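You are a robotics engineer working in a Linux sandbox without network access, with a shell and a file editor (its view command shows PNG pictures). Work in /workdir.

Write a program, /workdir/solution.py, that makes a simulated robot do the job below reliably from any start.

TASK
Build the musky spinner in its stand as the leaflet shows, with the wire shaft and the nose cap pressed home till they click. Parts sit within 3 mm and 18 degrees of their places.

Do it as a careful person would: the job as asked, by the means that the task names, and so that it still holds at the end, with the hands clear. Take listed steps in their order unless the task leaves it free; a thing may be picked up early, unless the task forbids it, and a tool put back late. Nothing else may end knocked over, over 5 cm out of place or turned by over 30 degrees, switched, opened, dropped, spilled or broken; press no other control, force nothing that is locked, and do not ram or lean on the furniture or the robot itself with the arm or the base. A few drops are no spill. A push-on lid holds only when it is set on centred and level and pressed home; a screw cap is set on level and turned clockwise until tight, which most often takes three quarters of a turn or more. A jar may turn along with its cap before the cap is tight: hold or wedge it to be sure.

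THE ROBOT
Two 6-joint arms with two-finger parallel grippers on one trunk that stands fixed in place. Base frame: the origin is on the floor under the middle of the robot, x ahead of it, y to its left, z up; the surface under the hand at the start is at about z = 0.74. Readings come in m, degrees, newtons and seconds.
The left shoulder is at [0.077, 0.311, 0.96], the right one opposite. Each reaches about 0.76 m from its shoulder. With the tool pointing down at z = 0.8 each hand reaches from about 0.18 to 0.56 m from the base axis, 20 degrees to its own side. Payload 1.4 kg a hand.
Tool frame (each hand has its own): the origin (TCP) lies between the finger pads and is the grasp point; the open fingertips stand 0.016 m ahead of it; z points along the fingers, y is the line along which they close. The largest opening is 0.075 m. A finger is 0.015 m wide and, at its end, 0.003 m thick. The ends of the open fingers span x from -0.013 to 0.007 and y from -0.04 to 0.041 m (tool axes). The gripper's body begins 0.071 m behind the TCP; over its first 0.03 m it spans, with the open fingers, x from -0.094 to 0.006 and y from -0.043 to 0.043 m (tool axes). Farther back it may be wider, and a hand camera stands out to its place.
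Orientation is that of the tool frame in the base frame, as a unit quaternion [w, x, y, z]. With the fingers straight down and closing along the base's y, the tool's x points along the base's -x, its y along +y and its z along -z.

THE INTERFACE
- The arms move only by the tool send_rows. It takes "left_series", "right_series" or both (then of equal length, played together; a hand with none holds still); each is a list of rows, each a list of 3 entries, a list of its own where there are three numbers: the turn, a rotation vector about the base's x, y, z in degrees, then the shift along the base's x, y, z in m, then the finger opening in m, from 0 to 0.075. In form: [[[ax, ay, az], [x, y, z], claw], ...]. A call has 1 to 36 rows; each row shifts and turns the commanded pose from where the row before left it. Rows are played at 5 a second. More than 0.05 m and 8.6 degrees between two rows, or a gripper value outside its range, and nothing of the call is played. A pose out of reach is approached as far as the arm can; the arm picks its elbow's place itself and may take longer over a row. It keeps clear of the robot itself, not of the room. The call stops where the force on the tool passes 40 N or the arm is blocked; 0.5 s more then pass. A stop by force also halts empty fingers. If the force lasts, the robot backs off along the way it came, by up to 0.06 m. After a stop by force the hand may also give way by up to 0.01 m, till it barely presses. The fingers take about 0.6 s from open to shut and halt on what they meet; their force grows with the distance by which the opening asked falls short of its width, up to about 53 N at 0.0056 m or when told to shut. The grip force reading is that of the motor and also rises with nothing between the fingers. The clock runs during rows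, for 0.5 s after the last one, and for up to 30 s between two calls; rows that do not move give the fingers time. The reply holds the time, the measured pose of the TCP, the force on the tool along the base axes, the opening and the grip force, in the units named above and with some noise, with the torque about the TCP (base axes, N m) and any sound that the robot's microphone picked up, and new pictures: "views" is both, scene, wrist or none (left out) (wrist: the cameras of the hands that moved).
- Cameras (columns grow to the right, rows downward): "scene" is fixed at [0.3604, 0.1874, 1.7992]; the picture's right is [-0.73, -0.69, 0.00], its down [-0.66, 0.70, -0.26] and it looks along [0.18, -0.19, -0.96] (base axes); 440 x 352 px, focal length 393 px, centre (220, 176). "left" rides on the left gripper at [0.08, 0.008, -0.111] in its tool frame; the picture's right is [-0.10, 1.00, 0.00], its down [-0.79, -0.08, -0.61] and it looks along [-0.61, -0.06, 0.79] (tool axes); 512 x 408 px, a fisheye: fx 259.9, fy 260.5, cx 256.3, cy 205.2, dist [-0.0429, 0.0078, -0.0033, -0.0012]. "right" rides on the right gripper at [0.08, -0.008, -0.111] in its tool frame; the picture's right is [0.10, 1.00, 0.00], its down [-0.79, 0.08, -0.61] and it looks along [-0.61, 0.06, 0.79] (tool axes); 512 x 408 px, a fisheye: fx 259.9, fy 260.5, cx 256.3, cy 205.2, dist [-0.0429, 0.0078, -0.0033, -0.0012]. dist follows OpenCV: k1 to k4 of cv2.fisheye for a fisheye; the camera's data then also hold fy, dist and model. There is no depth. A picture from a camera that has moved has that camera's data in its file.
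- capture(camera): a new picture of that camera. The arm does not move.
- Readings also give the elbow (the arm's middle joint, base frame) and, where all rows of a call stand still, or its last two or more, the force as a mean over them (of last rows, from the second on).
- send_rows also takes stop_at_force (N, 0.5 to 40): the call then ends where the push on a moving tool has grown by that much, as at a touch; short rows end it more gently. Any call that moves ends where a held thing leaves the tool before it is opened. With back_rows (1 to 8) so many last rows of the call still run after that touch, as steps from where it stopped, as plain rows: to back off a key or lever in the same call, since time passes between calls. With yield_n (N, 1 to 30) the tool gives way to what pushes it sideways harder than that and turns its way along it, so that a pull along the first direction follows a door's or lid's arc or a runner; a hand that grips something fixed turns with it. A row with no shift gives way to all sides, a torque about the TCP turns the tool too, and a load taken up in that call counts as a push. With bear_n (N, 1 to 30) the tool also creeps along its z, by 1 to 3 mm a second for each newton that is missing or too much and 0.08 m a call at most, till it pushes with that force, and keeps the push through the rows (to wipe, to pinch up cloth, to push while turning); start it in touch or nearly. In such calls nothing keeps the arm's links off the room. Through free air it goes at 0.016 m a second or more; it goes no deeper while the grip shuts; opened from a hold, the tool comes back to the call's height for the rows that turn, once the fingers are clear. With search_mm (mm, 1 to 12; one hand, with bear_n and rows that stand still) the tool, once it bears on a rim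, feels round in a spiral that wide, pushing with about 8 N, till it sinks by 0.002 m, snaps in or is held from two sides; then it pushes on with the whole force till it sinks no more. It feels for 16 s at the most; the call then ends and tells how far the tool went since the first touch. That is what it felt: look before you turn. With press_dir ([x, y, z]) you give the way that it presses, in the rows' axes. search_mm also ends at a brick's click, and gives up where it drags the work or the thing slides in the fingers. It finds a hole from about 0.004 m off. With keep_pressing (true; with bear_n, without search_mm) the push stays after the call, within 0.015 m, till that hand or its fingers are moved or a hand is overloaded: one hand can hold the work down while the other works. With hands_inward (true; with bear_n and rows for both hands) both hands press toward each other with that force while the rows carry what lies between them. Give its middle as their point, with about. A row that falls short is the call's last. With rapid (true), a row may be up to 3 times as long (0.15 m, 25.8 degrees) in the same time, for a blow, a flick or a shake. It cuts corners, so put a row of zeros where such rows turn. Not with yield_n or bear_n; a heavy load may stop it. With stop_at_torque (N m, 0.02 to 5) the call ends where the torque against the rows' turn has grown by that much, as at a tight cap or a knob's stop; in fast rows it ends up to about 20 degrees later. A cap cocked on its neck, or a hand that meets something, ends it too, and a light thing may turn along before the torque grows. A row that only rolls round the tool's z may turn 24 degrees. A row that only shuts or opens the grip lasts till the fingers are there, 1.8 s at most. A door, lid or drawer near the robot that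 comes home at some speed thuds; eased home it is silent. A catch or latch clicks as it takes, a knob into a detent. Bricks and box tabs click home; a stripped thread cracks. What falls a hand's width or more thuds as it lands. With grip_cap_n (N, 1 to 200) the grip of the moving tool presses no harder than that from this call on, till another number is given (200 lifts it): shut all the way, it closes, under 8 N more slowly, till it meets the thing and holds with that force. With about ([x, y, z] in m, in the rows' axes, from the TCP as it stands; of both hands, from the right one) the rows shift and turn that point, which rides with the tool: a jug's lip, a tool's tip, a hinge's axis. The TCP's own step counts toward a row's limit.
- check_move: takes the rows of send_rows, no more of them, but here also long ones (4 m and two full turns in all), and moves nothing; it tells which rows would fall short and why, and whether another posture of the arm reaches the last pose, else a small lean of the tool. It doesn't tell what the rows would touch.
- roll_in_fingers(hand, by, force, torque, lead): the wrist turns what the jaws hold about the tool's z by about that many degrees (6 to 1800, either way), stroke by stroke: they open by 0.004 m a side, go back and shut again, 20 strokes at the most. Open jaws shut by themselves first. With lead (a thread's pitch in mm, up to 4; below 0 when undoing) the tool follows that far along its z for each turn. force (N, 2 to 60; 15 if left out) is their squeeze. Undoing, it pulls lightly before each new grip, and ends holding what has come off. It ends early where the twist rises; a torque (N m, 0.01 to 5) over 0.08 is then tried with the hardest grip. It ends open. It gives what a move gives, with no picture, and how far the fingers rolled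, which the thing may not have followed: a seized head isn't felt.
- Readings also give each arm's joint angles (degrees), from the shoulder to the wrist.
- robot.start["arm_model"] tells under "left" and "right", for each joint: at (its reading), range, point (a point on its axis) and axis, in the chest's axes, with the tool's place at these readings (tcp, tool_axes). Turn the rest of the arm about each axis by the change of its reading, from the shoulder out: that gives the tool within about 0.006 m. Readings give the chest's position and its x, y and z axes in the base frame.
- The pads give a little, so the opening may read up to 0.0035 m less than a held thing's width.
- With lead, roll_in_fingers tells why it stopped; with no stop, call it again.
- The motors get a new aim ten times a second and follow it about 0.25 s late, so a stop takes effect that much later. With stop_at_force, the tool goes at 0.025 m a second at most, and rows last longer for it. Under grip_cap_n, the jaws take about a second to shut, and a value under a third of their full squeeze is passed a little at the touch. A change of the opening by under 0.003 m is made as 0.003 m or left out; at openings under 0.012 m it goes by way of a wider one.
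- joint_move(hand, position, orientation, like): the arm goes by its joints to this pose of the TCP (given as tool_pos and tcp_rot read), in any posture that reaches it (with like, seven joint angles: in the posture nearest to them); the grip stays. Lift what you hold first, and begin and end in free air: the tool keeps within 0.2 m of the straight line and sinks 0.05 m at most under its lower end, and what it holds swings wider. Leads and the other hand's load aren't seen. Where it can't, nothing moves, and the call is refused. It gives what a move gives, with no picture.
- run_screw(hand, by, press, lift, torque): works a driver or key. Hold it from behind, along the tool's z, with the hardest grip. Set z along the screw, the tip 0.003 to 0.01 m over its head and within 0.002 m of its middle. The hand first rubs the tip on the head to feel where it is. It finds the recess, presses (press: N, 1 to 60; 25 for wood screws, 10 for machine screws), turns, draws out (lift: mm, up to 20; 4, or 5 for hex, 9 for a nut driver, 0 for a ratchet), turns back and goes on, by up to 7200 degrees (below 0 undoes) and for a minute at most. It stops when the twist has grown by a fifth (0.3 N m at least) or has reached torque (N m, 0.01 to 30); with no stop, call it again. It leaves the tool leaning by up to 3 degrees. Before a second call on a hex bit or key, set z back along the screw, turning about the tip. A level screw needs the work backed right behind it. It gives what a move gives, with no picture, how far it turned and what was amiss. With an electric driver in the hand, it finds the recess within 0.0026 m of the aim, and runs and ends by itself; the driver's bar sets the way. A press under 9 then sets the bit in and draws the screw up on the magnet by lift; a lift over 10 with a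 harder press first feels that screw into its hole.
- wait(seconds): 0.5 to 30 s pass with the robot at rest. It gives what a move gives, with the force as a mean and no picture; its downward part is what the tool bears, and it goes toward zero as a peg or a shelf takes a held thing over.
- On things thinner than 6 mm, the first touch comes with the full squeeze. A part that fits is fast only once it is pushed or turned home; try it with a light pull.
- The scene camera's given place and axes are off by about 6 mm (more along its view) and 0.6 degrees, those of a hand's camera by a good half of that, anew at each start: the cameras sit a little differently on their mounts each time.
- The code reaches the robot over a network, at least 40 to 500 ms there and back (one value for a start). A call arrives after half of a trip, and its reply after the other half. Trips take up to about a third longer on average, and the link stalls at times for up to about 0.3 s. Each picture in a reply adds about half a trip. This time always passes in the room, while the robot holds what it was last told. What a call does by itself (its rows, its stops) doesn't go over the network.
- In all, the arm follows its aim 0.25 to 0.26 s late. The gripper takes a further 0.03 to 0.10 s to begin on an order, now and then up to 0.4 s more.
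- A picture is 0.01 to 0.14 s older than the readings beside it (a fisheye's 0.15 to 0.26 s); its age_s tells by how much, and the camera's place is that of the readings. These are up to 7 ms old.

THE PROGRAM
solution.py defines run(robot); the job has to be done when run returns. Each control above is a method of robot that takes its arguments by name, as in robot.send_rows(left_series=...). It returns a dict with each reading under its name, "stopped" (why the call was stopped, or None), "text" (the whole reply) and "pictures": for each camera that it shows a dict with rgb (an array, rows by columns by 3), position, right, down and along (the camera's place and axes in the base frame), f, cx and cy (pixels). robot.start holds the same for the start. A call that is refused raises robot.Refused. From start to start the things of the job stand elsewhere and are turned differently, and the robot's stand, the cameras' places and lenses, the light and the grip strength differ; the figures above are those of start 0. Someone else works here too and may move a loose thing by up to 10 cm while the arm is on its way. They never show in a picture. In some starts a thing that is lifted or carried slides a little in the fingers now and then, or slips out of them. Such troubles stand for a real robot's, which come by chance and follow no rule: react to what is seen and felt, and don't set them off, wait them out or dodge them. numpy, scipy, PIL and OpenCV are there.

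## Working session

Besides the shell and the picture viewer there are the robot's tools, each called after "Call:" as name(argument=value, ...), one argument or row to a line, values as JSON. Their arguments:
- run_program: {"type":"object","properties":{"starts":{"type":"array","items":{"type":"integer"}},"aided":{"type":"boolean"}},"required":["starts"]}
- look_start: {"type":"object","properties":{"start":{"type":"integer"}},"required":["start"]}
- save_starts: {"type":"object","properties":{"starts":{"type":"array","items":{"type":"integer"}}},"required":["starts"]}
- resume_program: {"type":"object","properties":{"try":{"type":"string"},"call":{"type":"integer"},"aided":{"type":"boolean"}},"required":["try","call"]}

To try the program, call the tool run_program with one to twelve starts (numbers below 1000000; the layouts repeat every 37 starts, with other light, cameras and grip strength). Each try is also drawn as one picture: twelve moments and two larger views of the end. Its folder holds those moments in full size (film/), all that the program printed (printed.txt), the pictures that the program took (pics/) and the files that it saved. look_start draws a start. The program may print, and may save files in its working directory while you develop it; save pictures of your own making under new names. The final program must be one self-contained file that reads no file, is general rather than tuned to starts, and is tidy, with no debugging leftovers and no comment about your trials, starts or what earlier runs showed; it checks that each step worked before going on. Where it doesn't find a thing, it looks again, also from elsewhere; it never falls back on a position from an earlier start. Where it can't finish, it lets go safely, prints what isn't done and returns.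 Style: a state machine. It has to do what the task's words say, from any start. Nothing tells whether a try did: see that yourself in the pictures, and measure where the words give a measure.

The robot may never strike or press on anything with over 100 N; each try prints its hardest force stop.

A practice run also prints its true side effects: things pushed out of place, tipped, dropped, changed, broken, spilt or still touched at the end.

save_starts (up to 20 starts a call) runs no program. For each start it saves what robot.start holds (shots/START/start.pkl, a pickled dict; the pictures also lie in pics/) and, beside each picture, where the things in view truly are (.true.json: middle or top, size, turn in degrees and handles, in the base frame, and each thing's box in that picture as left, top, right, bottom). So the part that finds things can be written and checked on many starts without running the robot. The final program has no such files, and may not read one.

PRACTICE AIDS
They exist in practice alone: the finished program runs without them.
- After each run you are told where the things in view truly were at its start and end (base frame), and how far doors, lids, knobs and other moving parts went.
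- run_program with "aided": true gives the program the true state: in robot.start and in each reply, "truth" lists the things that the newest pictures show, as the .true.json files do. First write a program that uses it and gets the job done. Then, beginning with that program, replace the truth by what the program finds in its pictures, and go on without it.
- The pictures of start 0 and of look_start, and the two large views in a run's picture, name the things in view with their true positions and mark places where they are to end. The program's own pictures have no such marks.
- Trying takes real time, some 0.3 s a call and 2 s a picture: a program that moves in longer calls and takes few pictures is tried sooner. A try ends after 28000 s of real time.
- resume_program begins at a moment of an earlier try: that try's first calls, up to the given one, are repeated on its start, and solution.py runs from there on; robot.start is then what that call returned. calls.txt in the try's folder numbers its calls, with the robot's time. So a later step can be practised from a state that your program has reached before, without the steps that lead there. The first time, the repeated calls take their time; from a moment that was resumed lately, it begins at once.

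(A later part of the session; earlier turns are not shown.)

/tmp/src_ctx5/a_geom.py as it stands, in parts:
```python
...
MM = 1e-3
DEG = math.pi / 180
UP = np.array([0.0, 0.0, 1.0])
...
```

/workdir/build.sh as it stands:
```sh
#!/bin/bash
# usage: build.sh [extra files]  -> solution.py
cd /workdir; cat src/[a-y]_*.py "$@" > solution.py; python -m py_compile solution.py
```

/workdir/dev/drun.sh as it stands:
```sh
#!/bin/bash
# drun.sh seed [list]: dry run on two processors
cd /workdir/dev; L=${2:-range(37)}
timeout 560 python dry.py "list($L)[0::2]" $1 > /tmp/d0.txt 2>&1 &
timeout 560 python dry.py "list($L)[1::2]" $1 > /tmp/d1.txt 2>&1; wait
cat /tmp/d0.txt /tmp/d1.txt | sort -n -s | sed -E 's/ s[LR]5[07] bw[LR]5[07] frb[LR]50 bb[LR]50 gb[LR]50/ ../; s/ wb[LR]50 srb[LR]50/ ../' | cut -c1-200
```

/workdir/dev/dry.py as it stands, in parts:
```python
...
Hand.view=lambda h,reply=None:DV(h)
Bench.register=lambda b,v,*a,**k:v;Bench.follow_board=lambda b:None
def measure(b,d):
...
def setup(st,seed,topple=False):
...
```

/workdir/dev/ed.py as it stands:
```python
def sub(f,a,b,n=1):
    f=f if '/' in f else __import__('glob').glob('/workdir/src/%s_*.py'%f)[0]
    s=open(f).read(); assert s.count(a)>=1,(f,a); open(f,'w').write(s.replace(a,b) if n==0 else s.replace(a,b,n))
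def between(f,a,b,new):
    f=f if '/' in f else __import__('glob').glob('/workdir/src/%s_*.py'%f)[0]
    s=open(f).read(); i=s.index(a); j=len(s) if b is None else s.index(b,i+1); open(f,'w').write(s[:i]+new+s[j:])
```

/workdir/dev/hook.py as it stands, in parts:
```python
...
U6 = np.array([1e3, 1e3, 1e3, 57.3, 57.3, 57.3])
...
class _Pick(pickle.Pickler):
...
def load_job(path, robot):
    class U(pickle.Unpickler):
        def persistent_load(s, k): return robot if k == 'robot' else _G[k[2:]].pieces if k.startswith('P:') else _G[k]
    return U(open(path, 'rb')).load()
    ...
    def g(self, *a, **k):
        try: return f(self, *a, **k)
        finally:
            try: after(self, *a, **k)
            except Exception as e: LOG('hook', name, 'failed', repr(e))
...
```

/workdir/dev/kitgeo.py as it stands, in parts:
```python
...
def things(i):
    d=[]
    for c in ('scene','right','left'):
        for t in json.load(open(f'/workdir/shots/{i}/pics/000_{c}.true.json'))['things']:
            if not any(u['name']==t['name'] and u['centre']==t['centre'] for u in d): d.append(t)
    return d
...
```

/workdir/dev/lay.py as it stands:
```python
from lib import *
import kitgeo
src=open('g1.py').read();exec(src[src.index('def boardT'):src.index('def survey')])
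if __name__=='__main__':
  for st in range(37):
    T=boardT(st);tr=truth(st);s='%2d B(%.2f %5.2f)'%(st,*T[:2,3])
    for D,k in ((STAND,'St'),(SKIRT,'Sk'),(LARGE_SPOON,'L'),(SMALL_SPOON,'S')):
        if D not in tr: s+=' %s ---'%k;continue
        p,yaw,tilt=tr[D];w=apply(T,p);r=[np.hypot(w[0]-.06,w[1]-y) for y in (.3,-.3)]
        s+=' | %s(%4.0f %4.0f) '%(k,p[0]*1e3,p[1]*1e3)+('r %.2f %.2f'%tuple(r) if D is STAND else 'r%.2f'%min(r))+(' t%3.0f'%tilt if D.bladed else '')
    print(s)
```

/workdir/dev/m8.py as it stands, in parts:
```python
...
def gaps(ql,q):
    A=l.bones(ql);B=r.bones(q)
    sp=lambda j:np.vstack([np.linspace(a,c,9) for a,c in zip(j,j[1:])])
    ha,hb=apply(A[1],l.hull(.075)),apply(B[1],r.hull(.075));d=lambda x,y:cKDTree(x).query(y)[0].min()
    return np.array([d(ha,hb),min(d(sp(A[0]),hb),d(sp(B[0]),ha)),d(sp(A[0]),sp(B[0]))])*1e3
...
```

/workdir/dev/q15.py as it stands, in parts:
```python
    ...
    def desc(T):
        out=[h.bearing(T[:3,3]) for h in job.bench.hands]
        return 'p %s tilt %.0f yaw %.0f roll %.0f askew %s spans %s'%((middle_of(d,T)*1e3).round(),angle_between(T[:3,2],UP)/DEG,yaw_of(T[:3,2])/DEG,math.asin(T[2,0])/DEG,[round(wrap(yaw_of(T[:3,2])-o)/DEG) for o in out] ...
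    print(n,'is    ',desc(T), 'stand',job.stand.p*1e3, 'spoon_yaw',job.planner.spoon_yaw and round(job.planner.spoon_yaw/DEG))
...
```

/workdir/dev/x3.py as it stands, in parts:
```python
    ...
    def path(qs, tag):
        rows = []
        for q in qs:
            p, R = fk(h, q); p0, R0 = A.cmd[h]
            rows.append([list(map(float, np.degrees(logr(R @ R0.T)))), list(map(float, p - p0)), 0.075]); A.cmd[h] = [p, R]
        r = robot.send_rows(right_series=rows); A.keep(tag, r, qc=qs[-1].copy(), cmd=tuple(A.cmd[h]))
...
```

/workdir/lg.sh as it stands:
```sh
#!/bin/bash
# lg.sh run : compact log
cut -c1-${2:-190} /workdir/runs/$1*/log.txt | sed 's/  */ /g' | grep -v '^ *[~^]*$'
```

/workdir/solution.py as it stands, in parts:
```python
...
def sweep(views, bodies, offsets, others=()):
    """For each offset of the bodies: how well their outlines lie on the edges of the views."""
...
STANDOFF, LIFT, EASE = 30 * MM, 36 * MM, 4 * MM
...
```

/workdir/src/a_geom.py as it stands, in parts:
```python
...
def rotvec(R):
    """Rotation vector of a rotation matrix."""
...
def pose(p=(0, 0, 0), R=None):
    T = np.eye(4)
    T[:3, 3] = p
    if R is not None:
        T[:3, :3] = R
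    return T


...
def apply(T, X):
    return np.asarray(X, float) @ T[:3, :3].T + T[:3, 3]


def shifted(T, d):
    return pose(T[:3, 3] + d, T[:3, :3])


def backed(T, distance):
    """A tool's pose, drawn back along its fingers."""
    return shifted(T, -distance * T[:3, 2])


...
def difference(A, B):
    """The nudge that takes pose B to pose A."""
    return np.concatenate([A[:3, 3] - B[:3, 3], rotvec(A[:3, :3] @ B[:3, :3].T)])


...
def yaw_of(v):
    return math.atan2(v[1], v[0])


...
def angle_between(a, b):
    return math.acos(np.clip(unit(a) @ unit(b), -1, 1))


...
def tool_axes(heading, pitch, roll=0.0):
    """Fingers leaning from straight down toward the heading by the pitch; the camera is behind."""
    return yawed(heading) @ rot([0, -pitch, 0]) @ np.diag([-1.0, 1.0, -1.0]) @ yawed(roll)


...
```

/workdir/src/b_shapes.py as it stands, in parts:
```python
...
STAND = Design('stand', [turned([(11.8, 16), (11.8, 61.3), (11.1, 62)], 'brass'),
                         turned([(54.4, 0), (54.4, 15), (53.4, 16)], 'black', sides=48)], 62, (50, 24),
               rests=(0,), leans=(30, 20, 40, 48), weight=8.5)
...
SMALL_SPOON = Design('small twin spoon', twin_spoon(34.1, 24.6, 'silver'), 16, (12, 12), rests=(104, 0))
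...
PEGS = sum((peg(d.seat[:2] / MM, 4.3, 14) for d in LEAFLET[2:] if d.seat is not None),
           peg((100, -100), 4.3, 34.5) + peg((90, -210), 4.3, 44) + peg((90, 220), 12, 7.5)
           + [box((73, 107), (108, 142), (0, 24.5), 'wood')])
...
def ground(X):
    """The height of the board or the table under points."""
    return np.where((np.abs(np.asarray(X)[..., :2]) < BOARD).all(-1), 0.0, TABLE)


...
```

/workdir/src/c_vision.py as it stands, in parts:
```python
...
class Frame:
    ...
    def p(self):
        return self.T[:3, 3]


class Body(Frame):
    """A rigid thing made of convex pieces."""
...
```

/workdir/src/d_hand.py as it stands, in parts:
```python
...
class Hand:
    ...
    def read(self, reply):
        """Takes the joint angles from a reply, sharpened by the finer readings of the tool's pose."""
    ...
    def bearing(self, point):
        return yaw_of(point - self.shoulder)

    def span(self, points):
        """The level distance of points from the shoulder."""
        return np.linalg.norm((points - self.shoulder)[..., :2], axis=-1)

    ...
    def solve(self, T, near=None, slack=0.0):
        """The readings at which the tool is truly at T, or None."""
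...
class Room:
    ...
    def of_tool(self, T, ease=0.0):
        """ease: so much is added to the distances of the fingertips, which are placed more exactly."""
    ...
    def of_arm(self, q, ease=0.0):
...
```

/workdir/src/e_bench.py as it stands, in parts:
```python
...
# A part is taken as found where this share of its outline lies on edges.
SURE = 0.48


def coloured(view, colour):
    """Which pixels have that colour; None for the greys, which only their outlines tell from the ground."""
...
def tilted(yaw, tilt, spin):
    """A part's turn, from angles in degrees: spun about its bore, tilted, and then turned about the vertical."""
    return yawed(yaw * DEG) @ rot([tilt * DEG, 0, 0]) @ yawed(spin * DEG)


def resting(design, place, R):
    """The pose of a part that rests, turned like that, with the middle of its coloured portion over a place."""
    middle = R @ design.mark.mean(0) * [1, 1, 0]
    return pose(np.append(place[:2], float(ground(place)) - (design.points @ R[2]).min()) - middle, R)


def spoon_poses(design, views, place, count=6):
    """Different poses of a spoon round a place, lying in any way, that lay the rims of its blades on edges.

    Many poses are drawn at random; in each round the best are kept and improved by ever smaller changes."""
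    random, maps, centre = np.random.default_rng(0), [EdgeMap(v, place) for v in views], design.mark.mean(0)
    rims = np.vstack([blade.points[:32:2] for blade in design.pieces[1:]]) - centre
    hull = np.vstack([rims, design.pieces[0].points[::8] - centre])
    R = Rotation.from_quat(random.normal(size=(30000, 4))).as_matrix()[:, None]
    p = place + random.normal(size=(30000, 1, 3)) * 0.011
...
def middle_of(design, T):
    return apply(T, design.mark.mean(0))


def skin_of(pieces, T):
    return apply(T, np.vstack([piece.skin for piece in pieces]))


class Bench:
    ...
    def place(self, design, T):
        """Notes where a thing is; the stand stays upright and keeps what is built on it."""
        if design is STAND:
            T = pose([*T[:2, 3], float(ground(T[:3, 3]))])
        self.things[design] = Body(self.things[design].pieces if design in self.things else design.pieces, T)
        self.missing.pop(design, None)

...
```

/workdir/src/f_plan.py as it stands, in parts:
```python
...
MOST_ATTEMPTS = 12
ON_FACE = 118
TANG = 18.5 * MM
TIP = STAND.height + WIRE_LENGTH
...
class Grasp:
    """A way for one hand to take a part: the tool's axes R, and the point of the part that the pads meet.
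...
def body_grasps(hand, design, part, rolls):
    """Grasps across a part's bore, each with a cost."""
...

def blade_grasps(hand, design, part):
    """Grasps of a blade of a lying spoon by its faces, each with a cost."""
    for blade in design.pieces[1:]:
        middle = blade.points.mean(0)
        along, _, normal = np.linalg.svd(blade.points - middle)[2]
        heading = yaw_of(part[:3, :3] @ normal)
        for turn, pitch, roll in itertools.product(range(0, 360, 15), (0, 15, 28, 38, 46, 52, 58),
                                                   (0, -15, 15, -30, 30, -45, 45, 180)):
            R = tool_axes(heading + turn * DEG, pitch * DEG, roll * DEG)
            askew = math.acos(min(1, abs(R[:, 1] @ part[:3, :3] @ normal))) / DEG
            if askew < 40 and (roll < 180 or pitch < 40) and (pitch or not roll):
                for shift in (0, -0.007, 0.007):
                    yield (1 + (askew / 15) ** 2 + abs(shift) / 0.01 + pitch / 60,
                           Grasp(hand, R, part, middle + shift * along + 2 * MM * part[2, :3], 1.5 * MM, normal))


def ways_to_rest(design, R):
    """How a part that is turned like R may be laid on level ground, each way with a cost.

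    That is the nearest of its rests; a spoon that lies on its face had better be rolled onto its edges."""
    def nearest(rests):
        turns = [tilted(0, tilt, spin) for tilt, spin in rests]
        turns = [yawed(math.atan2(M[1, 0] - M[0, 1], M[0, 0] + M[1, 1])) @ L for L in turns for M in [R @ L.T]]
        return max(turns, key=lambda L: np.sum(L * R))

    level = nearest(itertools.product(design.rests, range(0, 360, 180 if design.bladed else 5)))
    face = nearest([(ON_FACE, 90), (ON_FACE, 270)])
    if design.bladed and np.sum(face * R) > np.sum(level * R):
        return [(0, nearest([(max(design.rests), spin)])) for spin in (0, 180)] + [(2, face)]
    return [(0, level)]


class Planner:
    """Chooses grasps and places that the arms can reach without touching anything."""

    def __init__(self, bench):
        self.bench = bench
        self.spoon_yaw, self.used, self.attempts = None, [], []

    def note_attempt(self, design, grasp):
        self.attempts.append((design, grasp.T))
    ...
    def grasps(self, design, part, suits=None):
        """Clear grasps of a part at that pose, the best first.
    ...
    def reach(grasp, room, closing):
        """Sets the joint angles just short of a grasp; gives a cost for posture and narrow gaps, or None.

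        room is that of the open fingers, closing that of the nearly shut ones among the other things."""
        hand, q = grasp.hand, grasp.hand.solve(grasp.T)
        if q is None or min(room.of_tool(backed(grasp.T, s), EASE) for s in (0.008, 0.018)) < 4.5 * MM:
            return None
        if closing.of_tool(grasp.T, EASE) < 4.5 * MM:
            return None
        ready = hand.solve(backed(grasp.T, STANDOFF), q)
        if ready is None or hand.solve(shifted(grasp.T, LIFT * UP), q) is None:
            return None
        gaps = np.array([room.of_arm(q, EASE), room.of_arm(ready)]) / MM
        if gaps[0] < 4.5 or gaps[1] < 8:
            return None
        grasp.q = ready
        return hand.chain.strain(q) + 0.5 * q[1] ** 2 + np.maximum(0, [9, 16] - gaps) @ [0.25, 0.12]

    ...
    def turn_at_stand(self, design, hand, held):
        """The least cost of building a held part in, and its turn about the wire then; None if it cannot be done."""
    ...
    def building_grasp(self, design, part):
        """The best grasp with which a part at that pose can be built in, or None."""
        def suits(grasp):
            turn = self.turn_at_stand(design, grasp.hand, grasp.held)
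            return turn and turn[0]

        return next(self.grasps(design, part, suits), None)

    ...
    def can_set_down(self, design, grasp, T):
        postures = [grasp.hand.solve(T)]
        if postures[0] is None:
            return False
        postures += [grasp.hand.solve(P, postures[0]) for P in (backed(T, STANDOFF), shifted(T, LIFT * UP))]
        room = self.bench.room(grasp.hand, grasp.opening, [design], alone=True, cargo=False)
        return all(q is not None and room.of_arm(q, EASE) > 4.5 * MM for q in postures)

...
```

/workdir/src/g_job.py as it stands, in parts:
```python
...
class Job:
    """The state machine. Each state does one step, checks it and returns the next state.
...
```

```bash
cd /workdir/dev && cat > _e.py <<'EOF'
from ed import *
s=open('/workdir/src/f_plan.py').read()
i=s.index('def ways_to_rest');j=s.index('class Planner')
blk=s[i:j];open('/workdir/src/f_plan.py','w').write((s[:i]+s[j:]).replace('ON_FACE = 118\n',''))
sub('e','def spoon_poses(',blk+'''def settled(design, T):
    """The pose of a lying spoon, made exact if it is nearly that in which it rests on level ground."""
    level = ways_to_rest(design, T[:3, :3])[0][1]
    if np.linalg.norm(rotvec(level @ T[:3, :3].T)) < 8 * DEG and not np.ptp(ground(apply(T, design.points))):
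        return resting(design, middle_of(design, T), level)
    return T


def spoon_poses(''')
sub('e','SURE = 0.48\n','SURE = 0.48\n# The tilt of a spoon that lies on the face of one blade.\nON_FACE = 118\n')
sub('e','''        self.things[design] = Body(self.things[design].pieces if''','''        elif design.bladed and T[2, 2] < 0.7:
            T = settled(design, T)
        self.things[design] = Body(self.things[design].pieces if''')
EOF
python _e.py; cat > q17.py <<'EOF'
from rp import *
for run in sys.argv[1:]:
  out=[]
  for f in sorted(glob.glob(f'/workdir/runs/{run}/states/*_fetch.pkl')):
    job,name=load_job(f,None)
    for h in job.bench.hands: h.trail=[]
    job.bench.pegs=Body(PEGS,pose());job.planner.attempts=[]
    d=job.part
    if not d.bladed: continue
    T=job.bench.things[d].T
    if T[2,2]>.7: continue
    job.bench.place(d,T);g=job.planner.building_grasp(d,job.bench.things[d].T)
    out.append('%s%s:%s'%(d.name[0],'S' if job.target is not None else 'B','-' if g is None else '%.1f'%g.cost))
  print(run,*out,flush=True)
EOF
(timeout 550 python q17.py 032_start{54,48,39,22,25} > /tmp/a.txt 2>&1 & timeout 550 python q17.py 032_start{21,35,20} 029_start{9,14,15} > /tmp/b.txt 2>&1; wait); cat /tmp/a.txt /tmp/b.txt | cut -c1-400
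```

```text
032_start54 lB:2.0 sS:- sS:2.9 sS:- sS:3.2 sB:3.0
032_start48 sS:- sS:3.4 sS:3.0 sS:3.2 sB:2.9
032_start39 lS:- lS:- lS:3.9 lS:2.7 lB:3.5 sS:- sS:- sS:- sS:-
032_start22 lS:- lB:4.4 lB:4.6 lS:- lS:2.5 lB:2.3 sS:4.7 sB:2.1
032_start25 lS:- lS:- lS:- lS:- lS:- lB:- sS:- sB:1.9
032_start21 lS:- lS:- lS:- lB:2.9 sS:- sB:2.9
032_start35 lS:- lS:1.9 lB:2.6 sS:- sB:1.8
032_start20 lS:3.7 lB:- sS:- sS:2.2 sB:3.4
029_start9 lS:- lS:- lB:3.2 sS:- sB:2.5
029_start14 lS:- lS:- lS:3.3 lB:2.9 sS:- sS:- sS:3.0 sB:4.0
029_start15 lS:- lB:3.8 sS:- sS:- sB:3.5
```

```bash
cd /workdir/dev && cat > q18.py <<'EOF'
from rp import *
import collections
for a in sys.argv[1:]:
    run,n=a.split(':');fs=sorted(glob.glob(f'/workdir/runs/{run}/states/*_fetch.pkl'));k=[int(os.path.basename(f)[:3]) for f in fs].index(int(n))
    prev,_=load_job(fs[k-1],None);job,_=load_job(fs[k],None)
    for h in job.bench.hands: h.trail=[]
    job.bench.pegs=Body(PEGS,pose());job.planner.attempts=[]
    d=job.part;job.bench.place(d,job.bench.things[d].T);T=job.bench.things[d].T
    P=prev.target@prev.grasp.held if prev.target is not None else T
    print(a,'off target',(difference(T,P)*U6).round(1),'at',(T[:3,3]*1e3).round())
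    for name,part in (('target',P),('actual',T)):
        out=[];b=job.bench;itself=[skin_of(d.pieces,part)]
        for hand in b.hands:
            room=b.room(hand,d.width+13*MM,[d],alone=True,extra=itself);cl=b.room(hand,d.width+4*MM,[d],alone=True)
            C=collections.Counter()
            for cost,g in body_grasps(hand,d,part,(0,)):
                lean=round(angle_between(g.held[:3,2],-UP)/DEG)
                if g.short>2.6*MM: C['short']+=1;continue
                q=hand.solve(g.T)
                if q is None: C['ik']+=1;continue
                r=job.planner.reach(g,room,cl)
                if r is None: C['room']+=1;out.append('%s%d:room%.0f/%.0f'%(hand.name[0],lean,room.of_tool(g.T,EASE)*1e3,room.of_arm(q,EASE)*1e3));continue
                t=job.planner.turn_at_stand(d,hand,g.held)
                out.append('%s%d:%s'%(hand.name[0],lean,'stand' if t is None else '%.1f'%(cost+r+t[0])))
            out.append(str(dict(C)))
        print('   ',name,' '.join(out)[:420])
EOF
timeout 550 python q18.py 032_start21:336 032_start21:355 029_start9:290 029_start14:309 029_start14:460 029_start15:439 032_start20:399 032_start54:442
```

```text
032_start21:336 off target [ 3.3 -3.3 -0.   0.  -0.   1.3] at [ -57. -227.   11.]
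    target {'short': 34, 'ik': 6} r110:stand r82:room4/5 r90:4.3 r100:stand r110:stand r110:room4/4 {'short': 34, 'room': 2}
    actual {'short': 34, 'ik': 6} r110:stand r82:room5/4 r90:room5/4 r100:room5/4 r110:room5/4 r110:room2/1 {'short': 34, 'room': 5}
032_start21:355 off target [-0.3 -0.5 -0.   0.  -0.   0.3] at [  58. -142.   11.]
    target {'short': 34, 'ik': 6} {'short': 34, 'ik': 6}
    actual {'short': 34, 'ik': 6} {'short': 34, 'ik': 6}
029_start9:290 off target [-2.7 -0.1  0.   0.   0.  -1.3] at [  25. -224.   11.]
    target {'short': 34, 'ik': 6} r110:room5/6 r90:room5/6 r100:stand r110:stand {'short': 34, 'room': 2, 'ik': 2}
    actual {'short': 34, 'ik': 6} r110:room5/6 r90:room5/6 r100:stand r110:stand r110:room5/7 {'short': 34, 'room': 3, 'ik': 1}
029_start14:309 off target [ 2.8 -1.3  0.  -0.   0.  -0.8] at [-41.  90.  11.]
    target l110:room5/6 l82:room1/-0 l90:room2/1 l100:room3/2 l110:stand l110:room2/5 {'short': 34, 'room': 5} {'short': 34, 'ik': 6}
    actual l110:room5/6 l82:room-2/-2 l90:room-2/-2 l100:room-0/-0 l110:stand l110:room3/6 {'short': 34, 'room': 5} {'short': 34, 'ik': 6}
029_start14:460 off target [ 1.9 -0.5  0.  -0.   0.  -0.1] at [ 25. -40.  10.]
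    target l74:room5/-8 l82:room5/-22 l90:room5/-32 l100:room5/-28 l110:room5/-10 l100:room5/-36 l110:room5/-12 {'short': 36, 'ik': 2, 'room': 7} {'short': 36, 'ik': 9}
    actual l74:room5/-9 l82:room5/-23 l90:room5/-33 l100:room5/-28 l110:room5/-10 l100:room5/-35 l110:room5/-12 {'short': 36, 'ik': 2, 'room': 7} {'short': 36, 'ik': 9}
029_start15:439 off target [-0.7  1.4 -0.  -0.   0.  -0. ] at [56.  2. 10.]
    target l110:stand {'short': 36, 'ik': 8} {'short': 36, 'ik': 9}
    actual l110:stand l110:room5/10 {'short': 36, 'ik': 7, 'room': 1} {'short': 36, 'ik': 9}
032_start20:399 off target [ 0.7  1.3  0.   0.  -0.   1.1] at [-37.  75.  11.]
    target l110:room5/6 l82:room4/2 l90:room5/4 l100:stand l110:stand l110:stand {'short': 34, 'room': 3} {'short': 34, 'ik': 6}
    actual l110:room5/6 l82:room5/3 l90:room5/6 l100:stand l110:stand l110:stand {'short': 34, 'room': 3} {'short': 34, 'ik': 6}
032_start54:442 off target [ 1.7 -2.1  0.   0.   0.  -1.9] at [ 5. 47. 10.]
    target l100:stand l110:stand l90:4.1 l100:stand l110:stand l100:stand l110:stand {'short': 36, 'ik': 2} {'short': 36, 'ik': 9}
    actual l100:stand l110:stand l90:room5/4 l100:stand l110:stand l100:room5/6 l110:stand {'short': 36, 'ik': 2, 'room': 2} {'short': 36, 'ik': 9}
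```

```bash
cd /workdir/dev && cat > _e.py <<'EOF'
from ed import *
sub('f','''for s in (0.008, 0.018)) < 4.5 * MM:
            return None
        if closing''','''for s in (0, 0.008, 0.018)) < 4.5 * MM:
            return None
        if closing''')
sub('f','if gaps[0] < 4.5 or gaps[1] < 8:','if gaps[0] < 3 or gaps[1] < 8:')
sub('f','''        return all(q is not None and room.of_arm(q, EASE) > 4.5 * MM for q in postures)''',
'''        return room.of_tool(T, EASE) > 4 * MM and all(q is not None and room.of_arm(q, EASE) > 3 * MM for q in postures)''')
EOF
python _e.py; (timeout 550 python q17.py 032_start{54,48,39,22,25} > /tmp/a.txt 2>&1 & timeout 550 python q17.py 032_start{21,35,20} 029_start{9,14,15} > /tmp/b.txt 2>&1; wait); cat /tmp/a.txt /tmp/b.txt | cut -c1-400
```

```text
032_start54 lB:2.0 sS:- sS:2.9 sS:- sS:3.2 sB:3.0
032_start48 sS:- sS:3.4 sS:3.0 sS:3.2 sB:2.9
032_start39 lS:- lS:- lS:3.9 lS:2.7 lB:3.5 sS:- sS:- sS:- sS:-
032_start22 lS:- lB:4.4 lB:4.6 lS:- lS:2.5 lB:2.3 sS:4.7 sB:2.1
032_start25 lS:- lS:- lS:- lS:- lS:- lB:- sS:- sB:1.9
032_start21 lS:- lS:- lS:- lB:2.9 sS:- sB:2.9
032_start35 lS:- lS:1.9 lB:2.6 sS:- sB:1.8
032_start20 lS:- lB:- sS:- sS:2.2 sB:3.4
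029_start9 lS:- lS:- lB:3.2 sS:- sB:2.5
029_start14 lS:- lS:- lS:3.3 lB:2.9 sS:- sS:- sS:3.0 sB:4.0
029_start15 lS:- lB:3.8 sS:- sS:- sB:3.5
```

```bash
cd /workdir/dev && ./drun.sh 0 "range(0,18)"
```

```text
Traceback (most recent call last):
  File "/workdir/dev/dry.py", line 54, in <module>
    with contextlib.redirect_stdout(io.StringIO()): state=job.advance(state)
                                                          ~~~~~~~~~~~^^^^^^^
  File "/workdir/src/g_job.py", line 29, in advance
    return state()
  File "/workdir/src/g_job.py", line 117, in fetch
    part = self.sight(bench.travel(hand, grasp.q, grasp.opening, picture=True))
  File "/workdir/src/g_job.py", line 146, in sight
    fits.append((view.matched + 2 * part.seen[0, 1], view, part))
                 ^^^^^^^^^^^^
AttributeError: 'DV' object has no attribute 'matched'
Traceback (most recent call last):
  File "/workdir/dev/dry.py", line 54, in <module>
    with contextlib.redirect_stdout(io.StringIO()): state=job.advance(state)
                                                          ~~~~~~~~~~~^^^^^^^
  File "/workdir/src/g_job.py", line 29, in advance
    return state()
  File "/workdir/src/g_job.py", line 117, in fetch
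    part = self.sight(bench.travel(hand, grasp.q, grasp.opening, picture=True))
  File "/workdir/src/g_job.py", line 146, in sight
    fits.append((view.matched + 2 * part.seen[0, 1], view, part))
                 ^^^^^^^^^^^^
AttributeError: 'DV' object has no attribute 'matched'
```

```bash
cd /workdir/dev && python - <<'EOF'
from ed import *
sub('f','''for s in (0, 0.008, 0.018)) < 4.5 * MM:''','''for s in (0, 0.008, 0.018)) < 4.2 * MM:''')
sub('f','''closing.of_tool(grasp.T, EASE) < 4.5 * MM''','''closing.of_tool(grasp.T, EASE) < 4.2 * MM''')
sub('/workdir/dev/q18.py',"""'%s%d:room%.0f/%.0f'%(hand.name[0],lean,room.of_tool(g.T,EASE)*1e3,room.of_arm(q,EASE)*1e3)""",
"""'%s%d:(%.1f %.1f %.1f|%.1f|%.1f|%s %s)'%(hand.name[0],lean,*[room.of_tool(backed(g.T,s),EASE)*1e3 for s in (0,.008,.018)],cl.of_tool(g.T,EASE)*1e3,room.of_arm(q,EASE)*1e3,(lambda r:'noik' if r is None else '%.1f'%(room.of_arm(r)*1e3))(hand.solve(backed(g.T,STANDOFF),q)),'nolift' if hand.solve(shifted(g.T,LIFT*UP),q) is None else '')""")
sub('/workdir/dev/dry.py','Bench.register=lambda b,v,*a,**k:v;','Bench.register=lambda b,v,*a,**k:v;Job.sight=lambda j,r:Body(j.bench.things[j.part].pieces,j.bench.things[j.part].T);')
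EOF
timeout 550 python q18.py 032_start21:336 029_start9:290 029_start14:309 032_start20:399 032_start54:442
```

```text
032_start21:336 off target [ 3.3 -3.3 -0.   0.  -0.   1.3] at [ -57. -227.   11.]
    target {'short': 34, 'ik': 6} r110:stand r82:(4.2 9.1 2.2|4.3|5.1|noik nolift) r90:4.3 r100:stand r110:stand r110:stand {'short': 34, 'room': 1}
    actual {'short': 34, 'ik': 6} r110:stand r82:(4.8 6.7 6.1|4.8|4.0|noik nolift) r90:(4.8 6.8 8.7|4.8|3.9|7.6 ) r100:stand r110:stand r110:(2.3 3.3 6.5|5.9|1.2|8.8 ) {'short': 34, 'room': 3}
029_start9:290 off target [-2.7 -0.1  0.   0.   0.  -1.3] at [  25. -224.   11.]
    target {'short': 34, 'ik': 6} r110:(5.1 8.0 7.9|5.9|5.9|7.8 ) r90:(4.8 8.8 11.2|4.8|6.3|noik ) r100:stand r110:stand {'short': 34, 'room': 2, 'ik': 2}
    actual {'short': 34, 'ik': 6} r110:(5.1 8.0 7.9|5.9|5.9|7.8 ) r90:(4.8 8.8 11.2|4.8|6.4|noik ) r100:stand r110:stand r110:(5.1 8.0 7.9|5.9|7.1|noik nolift) {'short': 34, 'room': 3, 'ik': 1}
029_start14:309 off target [ 2.8 -1.3  0.  -0.   0.  -0.8] at [-41.  90.  11.]
    target l110:(5.1 8.0 7.9|5.9|6.3|7.3 ) l82:(0.9 3.4 6.5|4.8|-0.2|4.2 ) l90:(1.8 4.3 7.4|4.8|0.5|6.4 ) l100:(3.2 5.7 9.4|4.8|1.8|11.6 ) l110:stand l110:(1.9 7.3 7.9|3.4|4.8|8.3 ) {'short': 34, 'room': 5} {'short': 34, 'ik': 6}
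    actual l110:(5.1 8.0 7.9|5.9|6.4|7.3 ) l82:(-1.6 -0.2 2.9|1.5|-1.8|1.9 ) l90:(-1.8 0.7 3.8|2.4|-1.7|6.0 ) l100:(-0.3 2.8 8.0|3.9|-0.4|11.6 ) l110:stand l110:(3.1 8.0 7.9|3.2|6.0|8.3 ) {'short': 34, 'room': 5} {'short': 34, 'ik': 6}
032_start20:399 off target [ 0.7  1.3  0.   0.  -0.   1.1] at [-37.  75.  11.]
    target l110:(5.1 8.0 7.9|5.9|5.9|7.5 ) l82:(4.3 3.8 6.1|-0.2|2.4|7.1 ) l90:(4.8 6.5 8.2|2.4|4.4|15.3 ) l100:stand l110:stand l110:stand {'short': 34, 'room': 3} {'short': 34, 'ik': 6}
    actual l110:(5.1 8.0 7.9|5.9|5.8|7.4 ) l82:(4.8 5.1 7.0|1.1|3.2|6.6 ) l90:(4.8 7.6 8.7|2.9|5.5|14.9 ) l100:stand l110:stand l110:stand {'short': 34, 'room': 3} {'short': 34, 'ik': 6}
032_start54:442 off target [ 1.7 -2.1  0.   0.   0.  -1.9] at [ 5. 47. 10.]
    target l100:stand l110:stand l90:4.1 l100:stand l110:stand l100:stand l110:stand {'short': 36, 'ik': 2} {'short': 36, 'ik': 9}
    actual l100:stand l110:stand l90:(4.8 8.8 11.2|4.8|4.2|6.0 ) l100:stand l110:stand l100:(5.1 8.6 9.5|5.9|5.9|7.3 ) l110:stand {'short': 36, 'ik': 2, 'room': 2} {'short': 36, 'ik': 9}
```

```bash
cd /workdir/dev && python - <<'EOF'
from ed import *
sub('f','if gaps[0] < 3 or gaps[1] < 8:','if gaps[0] < 3 or gaps[1] < 6.5:')
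EOF
./drun.sh 0 "range(0,18)"
```

```text
0 57s r 0.48 0.53 ltsR50* wsL58 F30/-5 .. ltsL50 .. stsL121# stsL100 ncL50 F32/5
1 88s r 0.45 0.45 sR30* wsL58 F30/-20 sL57 stsL77# bwR57 frbL50 bbL50 gbL50 ltsR82# ltsR82 .. stsL100* stsR74 ncL50 F32/0
2 47s r 0.42 0.50 sL30* wsL58 F32/-35 .. ltsR50 .. stsL129#(4.4) stsL90 ncL50 F32/5
3 45s r 0.39 0.51 sL30* wsL58 F32/-38 .. ltsL82 .. stsL129# stsL90 ncL50 F32/2
4 33s r 0.45 0.50 sL30* wsL58 F30/-15 .. ltsL50 .. stsL110# stsL90 ncL50 F32/5
5 49s r 0.47 0.51 sL30* wsL58 F32/-15 .. ltsR84# ltsL82 .. stsL137# stsL90 ncL50 F32/5
6 44s r 0.39 0.51 sL30* wsL58 F32/-36 .. ltsR50 .. stsL89# stsL82 ncL50 F32/4
7 47s r 0.45 0.51 sL30* wsL58 F32/-24 .. ltsR132# ltsL90 .. stsL66* stsL90 ncL50 F32/-4
8 37s r 0.42 0.52 sL30* wsL58 F30/-27 .. ltsR50 .. stsL110# stsL90 ncL50 F32/3
9 59s r 0.40 0.49 sL30* wsL58 F32/-34 .. ltsR112# ltsR90 .. stsL74* stsL82 ncL50 F32/-4
10 69s r 0.40 0.49 sL30* wsL58 F32/-33 .. ltsL50 stsL89# .. stsL112# stsL90 ncL50 F32/-3
11 52s r 0.39 0.52 wsL58 F32/-40 .. ltsR81# ltsL82 .. stsL128#(4.6) stsL90 ncL50 F32/0
12 192s r 0.40 0.50 sL30* wsL58 F30/-28 .. ltsR114#(4.7) ltsR132# ltsL93# ltsL90 .. stsR128# stsL110# stsL90 ncL50 F32/2
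13 89s r 0.40 0.51 sL30* wsL58 F32/-36 .. ltsR129# ltsL82 .. stsL110# stsL90 ncL50 F32/4
14 57s r 0.40 0.50 sL30* wsL58 F32/-36 .. ltsR50 .. stsR64# stsR100(6.0) ncL50 F32/4
15 52s r 0.39 0.51 sL30* wsL58 F32/-38 .. ltsR115# ltsR90(4.2) .. stsL82 ncL50 F32/2
17 57s r 0.41 0.51 sL30* wsL58 F30/-28 .. ltsL95# ltsL90 .. stsL134#(4.4) stsL90 ncL50 F32/2
```

```bash
cd /workdir/dev && ./drun.sh 0 "range(18,37)"
```

```text
18 71s r 0.37 0.50 sR30* wsL58 F32/-45 .. ltsR50 .. stsL110# stsL90 ncL50 F32/5
19 82s r 0.43 0.47 stsL111# sL30* wsL58 F32/-31 .. ltsR84# ltsR82 .. stsL111# stsL90 ncL50 F32/-1
20 59s r 0.39 0.51 ltsR50* sL30* wsL58 F30/-29 .. ltsL50 .. stsL121# stsL90 ncL50 F32/1
21 83s r 0.40 0.50 sL30* wsL58 F30/-27 .. ltsR136#(4.3) ltsL116# ltsL90 .. stsL89# stsL90 ncL50 F32/3
22 89s r 0.40 0.50 stsL89# sL30* wsL58 F32/-36 .. ltsL81# ltsL82 .. stsL82 ncL50 F32/4
23 63s r 0.38 0.51 sL30* wsL58 F32/-45 .. ltsR93# ltsR90(4.3) .. stsL111# stsL90 ncL50 F32/5
24 40s r 0.41 0.50 sL30* wsL58 F30/-27 .. ltsR50 .. stsL77# stsL90 ncL50 F32/3
25 78s r 0.40 0.50 sL30* wsL58 F32/-35 .. ltsR112# ltsR90 .. stsL100# stsL82 ncL50 F32/-5
26 42s r 0.43 0.48 sR30* wsL58 F32/-24 .. ltsR50 .. stsL66* stsL82 ncL50 F32/-4
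27 149s r 0.39 0.51 sL30* wsL58 F32/-37 .. ltsR125#(4.3) ltsR125# ltsL82 .. stsL122# stsL90 ncL50 F32/3
28 83s r 0.39 0.50 sL30* wsL58 F32/-37 .. ltsR81#(4.4) ltsL115# ltsL90 .. stsL82* stsL90 ncL50 F32/3
29 69s r 0.40 0.50 sL30* wsL58 F32/-36 .. ltsR116# ltsL90(4.9) .. stsL110# stsL90 ncL50 F32/4
30 64s r 0.41 0.49 sL30* wsL58 F32/-34 .. ltsR50 .. stsL89# stsL90 ncL50 F32/-4
32 74s r 0.41 0.49 sR30* wsL58 F32/-35 .. ltsR50 .. stsR74* stsL82 ncL50 F32/-5
```

```bash
cd /workdir/dev && ./drun.sh 0 "[16,34,31,33,35,36]"
```

```text
16 45s r 0.48 0.48 sR30* wsL58 F32/-12 .. ltsL50 .. !!choose: the small twin spoon cannot be taken
31 98s r 0.39 0.50 sR30* wsL58 F32/-35 .. ltsR137# ltsL90 .. stsL110* stsL82 ncL50 F32/-5
33 88s r 0.41 0.48 sL30* wsL58 F32/-34 .. ltsR132# ltsL112# ltsL90 .. stsL128# stsL90 ncL50 F32/-4
34 63s r 0.48 0.48 sR30* wsL58 F32/-11 .. ltsR95# ltsR82 .. stsR135#(9.5) stsL90 ncL50 F32/-1
35 66s r 0.47 0.50 sL30* wsL58 F32/-15 .. ltsR137#(4.6) ltsL90 .. stsL134# stsL90 ncL50 F32/-5
36 55s r 0.45 0.49 sL30* wsL58 F32/-25 .. ltsR122#(4.3) ltsL90 .. stsL82 ncL50 F32/-5
```

```bash
cd /workdir/dev && python lay.py | awk '{print}' | grep -E "^ ?(16|34|17|2|11) " ; cat > q19.py <<'EOF'
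from dry import *
import collections
st=int(sys.argv[1])
for seed in range(4):
    job=setup(st,st+100*seed,False);b=job.bench;d=SMALL_SPOON;part=b.things[d].T
    print('seed',seed,'at',(middle_of(d,part)*1e3).round(),'yaw %.0f'%(yaw_of(part[:3,2])/DEG),[round(h.span(middle_of(d,part)),3) for h in b.hands],[round(h.bearing(part[:3,3])/DEG) for h in b.hands])
    for hand in b.hands:
        if hand.span(part[:3,3])>.78: continue
        C=collections.Counter();itself=[skin_of(d.pieces,part)]
        for cost,g in list(body_grasps(hand,d,part,(0,180)))+list(blade_grasps(hand,d,part)):
            if g.short>2.6*MM: C['short']+=1;continue
            if hand.span(apply(g.T,[-0.044,0,-0.167]))>.63: C['span']+=1;continue
            q=hand.solve(g.T)
            if q is None: C['ik']+=1;continue
            r=job.planner.reach(g,b.room(hand,g.opening,[d],alone=True,extra=itself),b.room(hand,g.width+4*MM,[d],alone=True))
            C['room' if r is None else 'ok']+=1
        print('  ',hand.name,dict(C))
EOF
timeout 500 python q19.py 16; timeout 500 python q19.py 34
```

```text
 2 B(0.48  0.12) | St( -40    3) r 0.42 0.57 | Sk( 100  277) r0.54 | L( 107 -244) r0.55 t  0 | S( 165 -115) r0.65 t 93
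11 B(0.48  0.13) | St( -77  -23) r 0.39 0.53 | Sk(  24  191) r0.44 | L(  94 -232) r0.55 t  5 | S( 194   28) r0.63 t110
16 B(0.55 -0.03) | St( -70  -16) r 0.54 0.49 | Sk(-150  167) r0.37 | L(-150 -168) r0.36 t  0 | S( 183   14) r0.73 t114
17 B(0.48  0.14) | St(  71   19) r 0.51 0.67 | Sk(  -4  188) r0.41 | L(-127   45) r0.32 t  0 | S( 184  146) r0.60 t119
34 B(0.55 -0.01) | St( -61  -15) r 0.53 0.51 | Sk(  38  218) r0.53 | L(-112 -218) r0.38 t104 | S( 163   -8) r0.71 t 93
seed 0 at [183.  14.   3.] yaw 98 [np.float64(0.738), np.float64(0.723)] [-24, 24]
   left {'short': 912, 'span': 1668, 'ik': 30}
   right {'short': 912, 'span': 1673, 'ik': 24, 'room': 1}
seed 1 at [183.  14.   3.] yaw 118 [np.float64(0.737), np.float64(0.721)] [-24, 24]
   left {'short': 836, 'span': 1720, 'ik': 54}
   right {'short': 836, 'span': 1736, 'ik': 38}
seed 2 at [183.  14.   3.] yaw 154 [np.float64(0.741), np.float64(0.725)] [-26, 24]
   left {'short': 661, 'span': 1845, 'ik': 104}
   right {'short': 661, 'span': 1814, 'ik': 135}
seed 3 at [183.  14.   3.] yaw 130 [np.float64(0.742), np.float64(0.728)] [-25, 24]
   left {'short': 836, 'span': 1723, 'ik': 51}
   right {'short': 836, 'span': 1741, 'ik': 33}
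seed 0 at [163.  -8.  12.] yaw 32 [np.float64(0.721), np.float64(0.702)] [-25, 24]
   left {'span': 2367, 'short': 4, 'ik': 196, 'room': 41, 'ok': 2}
   right {'span': 2223, 'short': 4, 'ik': 321, 'ok': 11, 'room': 51}
seed 1 at [163.  -8.  12.] yaw -46 [np.float64(0.72), np.float64(0.722)] [-26, 22]
   left {'span': 2341, 'short': 23, 'ik': 228, 'room': 16, 'ok': 2}
   right {'span': 2372, 'short': 23, 'ik': 178, 'room': 31, 'ok': 6}
seed 2 at [163.  -8.  12.] yaw 90 [np.float64(0.73), np.float64(0.702)] [-24, 25]
   left {'short': 37, 'span': 2451, 'ik': 122}
   right {'short': 37, 'span': 2253, 'ik': 229, 'ok': 58, 'room': 33}
seed 3 at [163.  -8.  12.] yaw 41 [np.float64(0.727), np.float64(0.715)] [-24, 24]
   left {'span': 2401, 'short': 10, 'ik': 172, 'room': 24, 'ok': 3}
   right {'span': 2321, 'short': 10, 'ik': 254, 'room': 23, 'ok': 2}
```

View /workdir/shots/16/pics/000_scene.png

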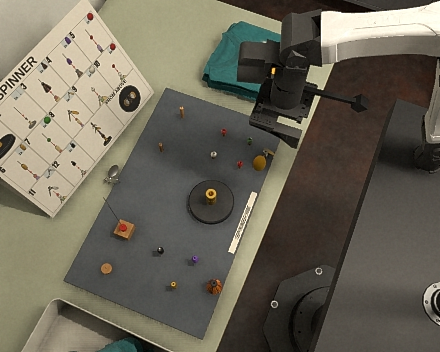

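```bash
cd /workdir/dev && cat > q20.py <<'EOF'
from dry import *
import collections
st=16
def far_grasps(hand,design,part):
    for blade in design.pieces[1:]:
        middle = blade.points.mean(0)
        along, side, normal = np.linalg.svd(blade.points - middle)[2]
        heading=hand.bearing(part[:3,3])
        for turn,pitch,roll in itertools.product(range(-40,41,10),(38,46,52,58,64,70),range(-110,111,10)):
            R = tool_axes(heading + turn * DEG, pitch * DEG, roll * DEG)
            askew = math.acos(min(1, abs(R[:, 1] @ part[:3, :3] @ normal))) / DEG
            if askew<45:
                for shift in (0,-.007,.007,-.011,.011):
                    yield (turn,pitch,roll,round(askew),shift),Grasp(hand, R, part, middle + shift * along + 2 * MM * part[2, :3], 1.5 * MM, normal)
job=setup(st,st,False);b=job.bench;d=SMALL_SPOON;p=middle_of(d,b.things[d].T)
print(b.hands[0].errors[:12],[h.span(p) for h in b.hands])
for tilt,spin in ((118,90),(104,0)):
  for yaw in range(int(sys.argv[1]),360,60):
    part=resting(d,p,tilted(yaw,tilt,spin));b.place(d,part);out=[]
    for hand in b.hands:
        C=collections.Counter();itself=[skin_of(d.pieces,part)];ok=[]
        rooms=b.room(hand,18.5*MM,[d],alone=True,extra=itself),b.room(hand,5.5*MM,[d],alone=True)
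        for k,g in far_grasps(hand,d,part):
            if g.short>2.6*MM: C['short']+=1;continue
            if hand.span(apply(g.T,[-0.044,0,-0.167]))>.63: C['span']+=1;continue
            if rooms[0].of_tool(g.T,EASE)<4.2*MM: C['tool']+=1;continue
            q=hand.solve(g.T)
            if q is None: C['ik']+=1;continue
            r=job.planner.reach(g,*rooms)
            C['room' if r is None else 'ok']+=1
            if r is not None: ok.append((round(q[2]/DEG),k))
        out.append('%s ok %d room %d %s'%(hand.name[0],C['ok'],C['room'],max(ok,default='')))
    print(tilt,yaw,'|'.join(out),flush=True)
EOF
(timeout 550 python q20.py 0 > /tmp/a.txt 2>&1 & timeout 550 python q20.py 30 > /tmp/b.txt 2>&1; wait); cat /tmp/a.txt /tmp/b.txt | sort -n -k1,1 -k2,2 | cut -c1-200; python - <<'EOF'
import cv2
im=cv2.imread('/workdir/shots/16/pics/000_scene.png')[150:200,88:138]
cv2.imwrite('/tmp/p.png',cv2.resize(im,None,fx=10,fy=10,interpolation=cv2.INTER_CUBIC))
EOF
```

```text
[-0.0125  0.0055  0.0091  0.027   0.0476 -0.0101  0.0044 -0.0015 -0.0021 -0.0031 -0.0116 -0.0001] [np.float64(0.7377423743312387), np.float64(0.7228736300394184)]
[-0.0125  0.0055  0.0091  0.027   0.0476 -0.0101  0.0044 -0.0015 -0.0021 -0.0031 -0.0116 -0.0001] [np.float64(0.7377423743312387), np.float64(0.7228736300394184)]
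104 0 l ok 0 room 0 |r ok 0 room 0 
104 30 l ok 0 room 0 |r ok 0 room 0 
104 60 l ok 0 room 0 |r ok 0 room 0 
104 90 l ok 0 room 0 |r ok 0 room 0 
104 120 l ok 0 room 0 |r ok 2 room 0 (35, (20, 58, -40, 41, -0.011))
104 150 l ok 0 room 0 |r ok 0 room 0 
104 180 l ok 0 room 0 |r ok 0 room 0 
104 210 l ok 0 room 0 |r ok 0 room 0 
104 240 l ok 0 room 0 |r ok 0 room 0 
104 270 l ok 0 room 0 |r ok 11 room 6 (43, (-20, 58, 60, 40, -0.007))
104 300 l ok 0 room 0 |r ok 0 room 0 
104 330 l ok 0 room 0 |r ok 0 room 0 
118 0 l ok 1 room 21 (37, (30, 70, -50, 28, -0.011))|r ok 20 room 12 (47, (-10, 70, -40, 26, -0.011))
118 30 l ok 6 room 53 (42, (30, 70, -70, 36, -0.011))|r ok 31 room 42 (47, (0, 64, -60, 32, -0.011))
118 60 l ok 6 room 90 (43, (30, 70, -80, 40, -0.011))|r ok 36 room 127 (50, (10, 64, -60, 25, -0.011))
118 90 l ok 5 room 61 (45, (30, 70, -90, 42, -0.011))|r ok 3 room 258 (54, (-20, 64, 90, 36, -0.007))
118 120 l ok 1 room 35 (30, (40, 70, -90, 43, -0.011))|r ok 8 room 338 (53, (-20, 64, 80, 35, -0.007))
118 150 l ok 0 room 15 |r ok 50 room 224 (58, (-20, 70, 70, 35, -0.011))
118 180 l ok 0 room 0 |r ok 69 room 87 (56, (-10, 70, 60, 29, -0.007))
118 210 l ok 0 room 0 |r ok 37 room 33 (57, (-10, 70, 50, 35, -0.011))
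118 240 l ok 0 room 0 |r ok 4 room 2 (45, (0, 64, 30, 44, -0.011))
118 270 l ok 0 room 0 |r ok 0 room 0 
118 300 l ok 0 room 0 |r ok 0 room 0 
118 330 l ok 0 room 6 |r ok 0 room 0 
```

View /tmp/p.png

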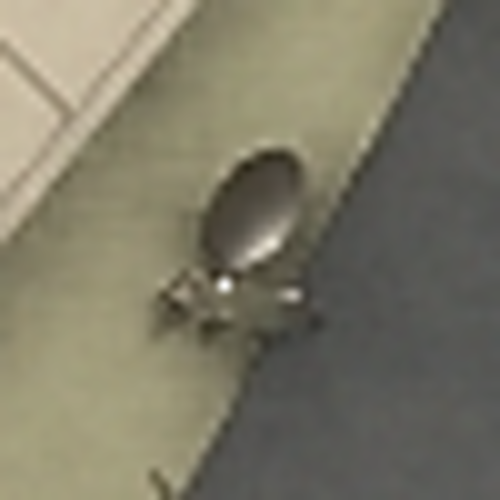

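```bash
cd /workdir/dev && cat > _e.py <<'EOF'
from ed import *
between('f','def blade_grasps','class Planner','''def blade_grasps(hand, design, part):
    """Grasps of a blade of a lying spoon by its faces, each with a cost. A flat, rolled hand reaches farthest."""
    pitches, rolls, shifts = (0, 15, 28, 38, 46, 52, 58), (*range(-45, 46, 15), 180), (0, -0.007, 0.007)
    if hand.span(part[:3, 3]) > 0.66:
        pitches, rolls, shifts = (38, 46, 52, 58, 64, 70), range(-90, 91, 10), shifts + (-0.011, 0.011)
    for blade in design.pieces[1:]:
        middle = blade.points.mean(0)
        along, _, normal = np.linalg.svd(blade.points - middle)[2]
        heading = yaw_of(part[:3, :3] @ normal)
        for turn, pitch, roll in itertools.product(range(0, 360, 15), pitches, rolls):
            R = tool_axes(heading + turn * DEG, pitch * DEG, roll * DEG)
            askew = math.acos(min(1, abs(R[:, 1] @ part[:3, :3] @ normal))) / DEG
            if askew < 42 and (roll < 180 or pitch < 40) and (pitch or not roll):
                for shift in shifts:
                    yield (1 + (askew / 15) ** 2 + abs(shift) / 0.01 + pitch / 60,
                           Grasp(hand, R, part, middle + shift * along + 2 * MM * part[2, :3], 1.5 * MM, normal))


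''')
EOF
python _e.py; cat > q21.py <<'EOF'
from dry import *
st=int(sys.argv[1])
for seed in range(3):
  job=setup(st,st+100*seed,False);b=job.bench;d=SMALL_SPOON;p=middle_of(d,b.things[d].T);b.place(STAND,pose([-.1,0,0]))
  for tilt,spin,yaw in eval(sys.argv[2]):
    part=resting(d,p,tilted(yaw,tilt,spin));b.place(d,part);t=time.time()
    g=next(job.planner.grasps(d,part),None)
    print(st,seed,tilt,spin,yaw,g and (g.hand.name,round(g.cost,1),np.degrees(g.q).round()),'%.0fs'%(time.time()-t),flush=True)
EOF
(timeout 550 python q21.py 16 "[(118,90,160),(116,60,160),(116,-60,160)]" > /tmp/a.txt 2>&1 & timeout 550 python q21.py 34 "[(104,0,0),(104,0,120),(104,0,240)]" > /tmp/b.txt 2>&1; wait); cat /tmp/a.txt /tmp/b.txt; ../lg.sh 032_start34 | grep "search small" | head -3
```

```text
16 0 118 90 160 ('right', np.float64(6.2), array([ 25.,  70.,  62., -14., 102.,  49.])) 8s
16 0 116 60 160 ('right', np.float64(5.3), array([22., 70., 56., -2., 89., 33.])) 5s
16 0 116 -60 160 ('right', np.float64(9.5), array([ 27.,  73.,  54.,  -6., 115.,  56.])) 8s
16 1 118 90 160 ('right', np.float64(5.8), array([ 25.,  69.,  63., -13., 106.,  48.])) 6s
16 1 116 60 160 ('right', np.float64(4.8), array([23., 69., 57., -1., 93., 32.])) 4s
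16 1 116 -60 160 ('right', np.float64(8.3), array([ 28.,  73.,  57.,  -8., 118.,  66.])) 6s
16 2 118 90 160 ('right', np.float64(6.0), array([ 24.,  70.,  62., -14., 104.,  47.])) 4s
16 2 116 60 160 ('right', np.float64(5.2), array([21., 70., 55., -2., 91., 31.])) 5s
16 2 116 -60 160 ('right', np.float64(8.9), array([ 26.,  73.,  56.,  -9., 117.,  64.])) 6s
34 0 104 0 0 ('left', np.float64(6.9), array([ 29.,  69.,  61.,  -9.,  91., -28.])) 10s
34 0 104 0 120 ('left', np.float64(5.3), array([26., 70., 52.,  4., 94., 25.])) 6s
34 0 104 0 240 ('right', np.float64(9.5), array([ 26.,  68.,  54.,  15., 111.,  81.])) 13s
34 1 104 0 0 ('left', np.float64(6.7), array([ 28.,  68.,  62.,  -8.,  93., -27.])) 6s
34 1 104 0 120 ('left', np.float64(5.4), array([24., 69., 53.,  6., 96., 26.])) 5s
34 1 104 0 240 ('left', np.float64(10.5), array([ 31.,  71.,  56.,  -5., 102., -31.])) 12s
34 2 104 0 0 ('left', np.float64(7.2), array([ 28.,  71.,  57.,  -7.,  91., -29.])) 8s
34 2 104 0 120 ('right', np.float64(6.3), array([ 30.,  69.,  54.,   6., 101.,  18.])) 5s
34 2 104 0 240 ('right', np.float64(9.4), array([ 28.,  69.,  54.,  15., 108.,  79.])) 9s
 [31] search small twin spoon 0.47 24 [162.86 0.18 4.74] tilt 105
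 [34] search small twin spoon 0.48 26 [162.94 0.17 4.45] tilt 105
 [47] search small twin spoon 0.45 38 [166.32 0.38 3.63] tilt 106
```

```bash
cd /workdir
./build.sh dev/hook.py && python -c "import ast;ast.parse(open('solution.py').read())" && python -m pyflakes solution.py 2>/dev/null | head
```

```text
(no output)
```

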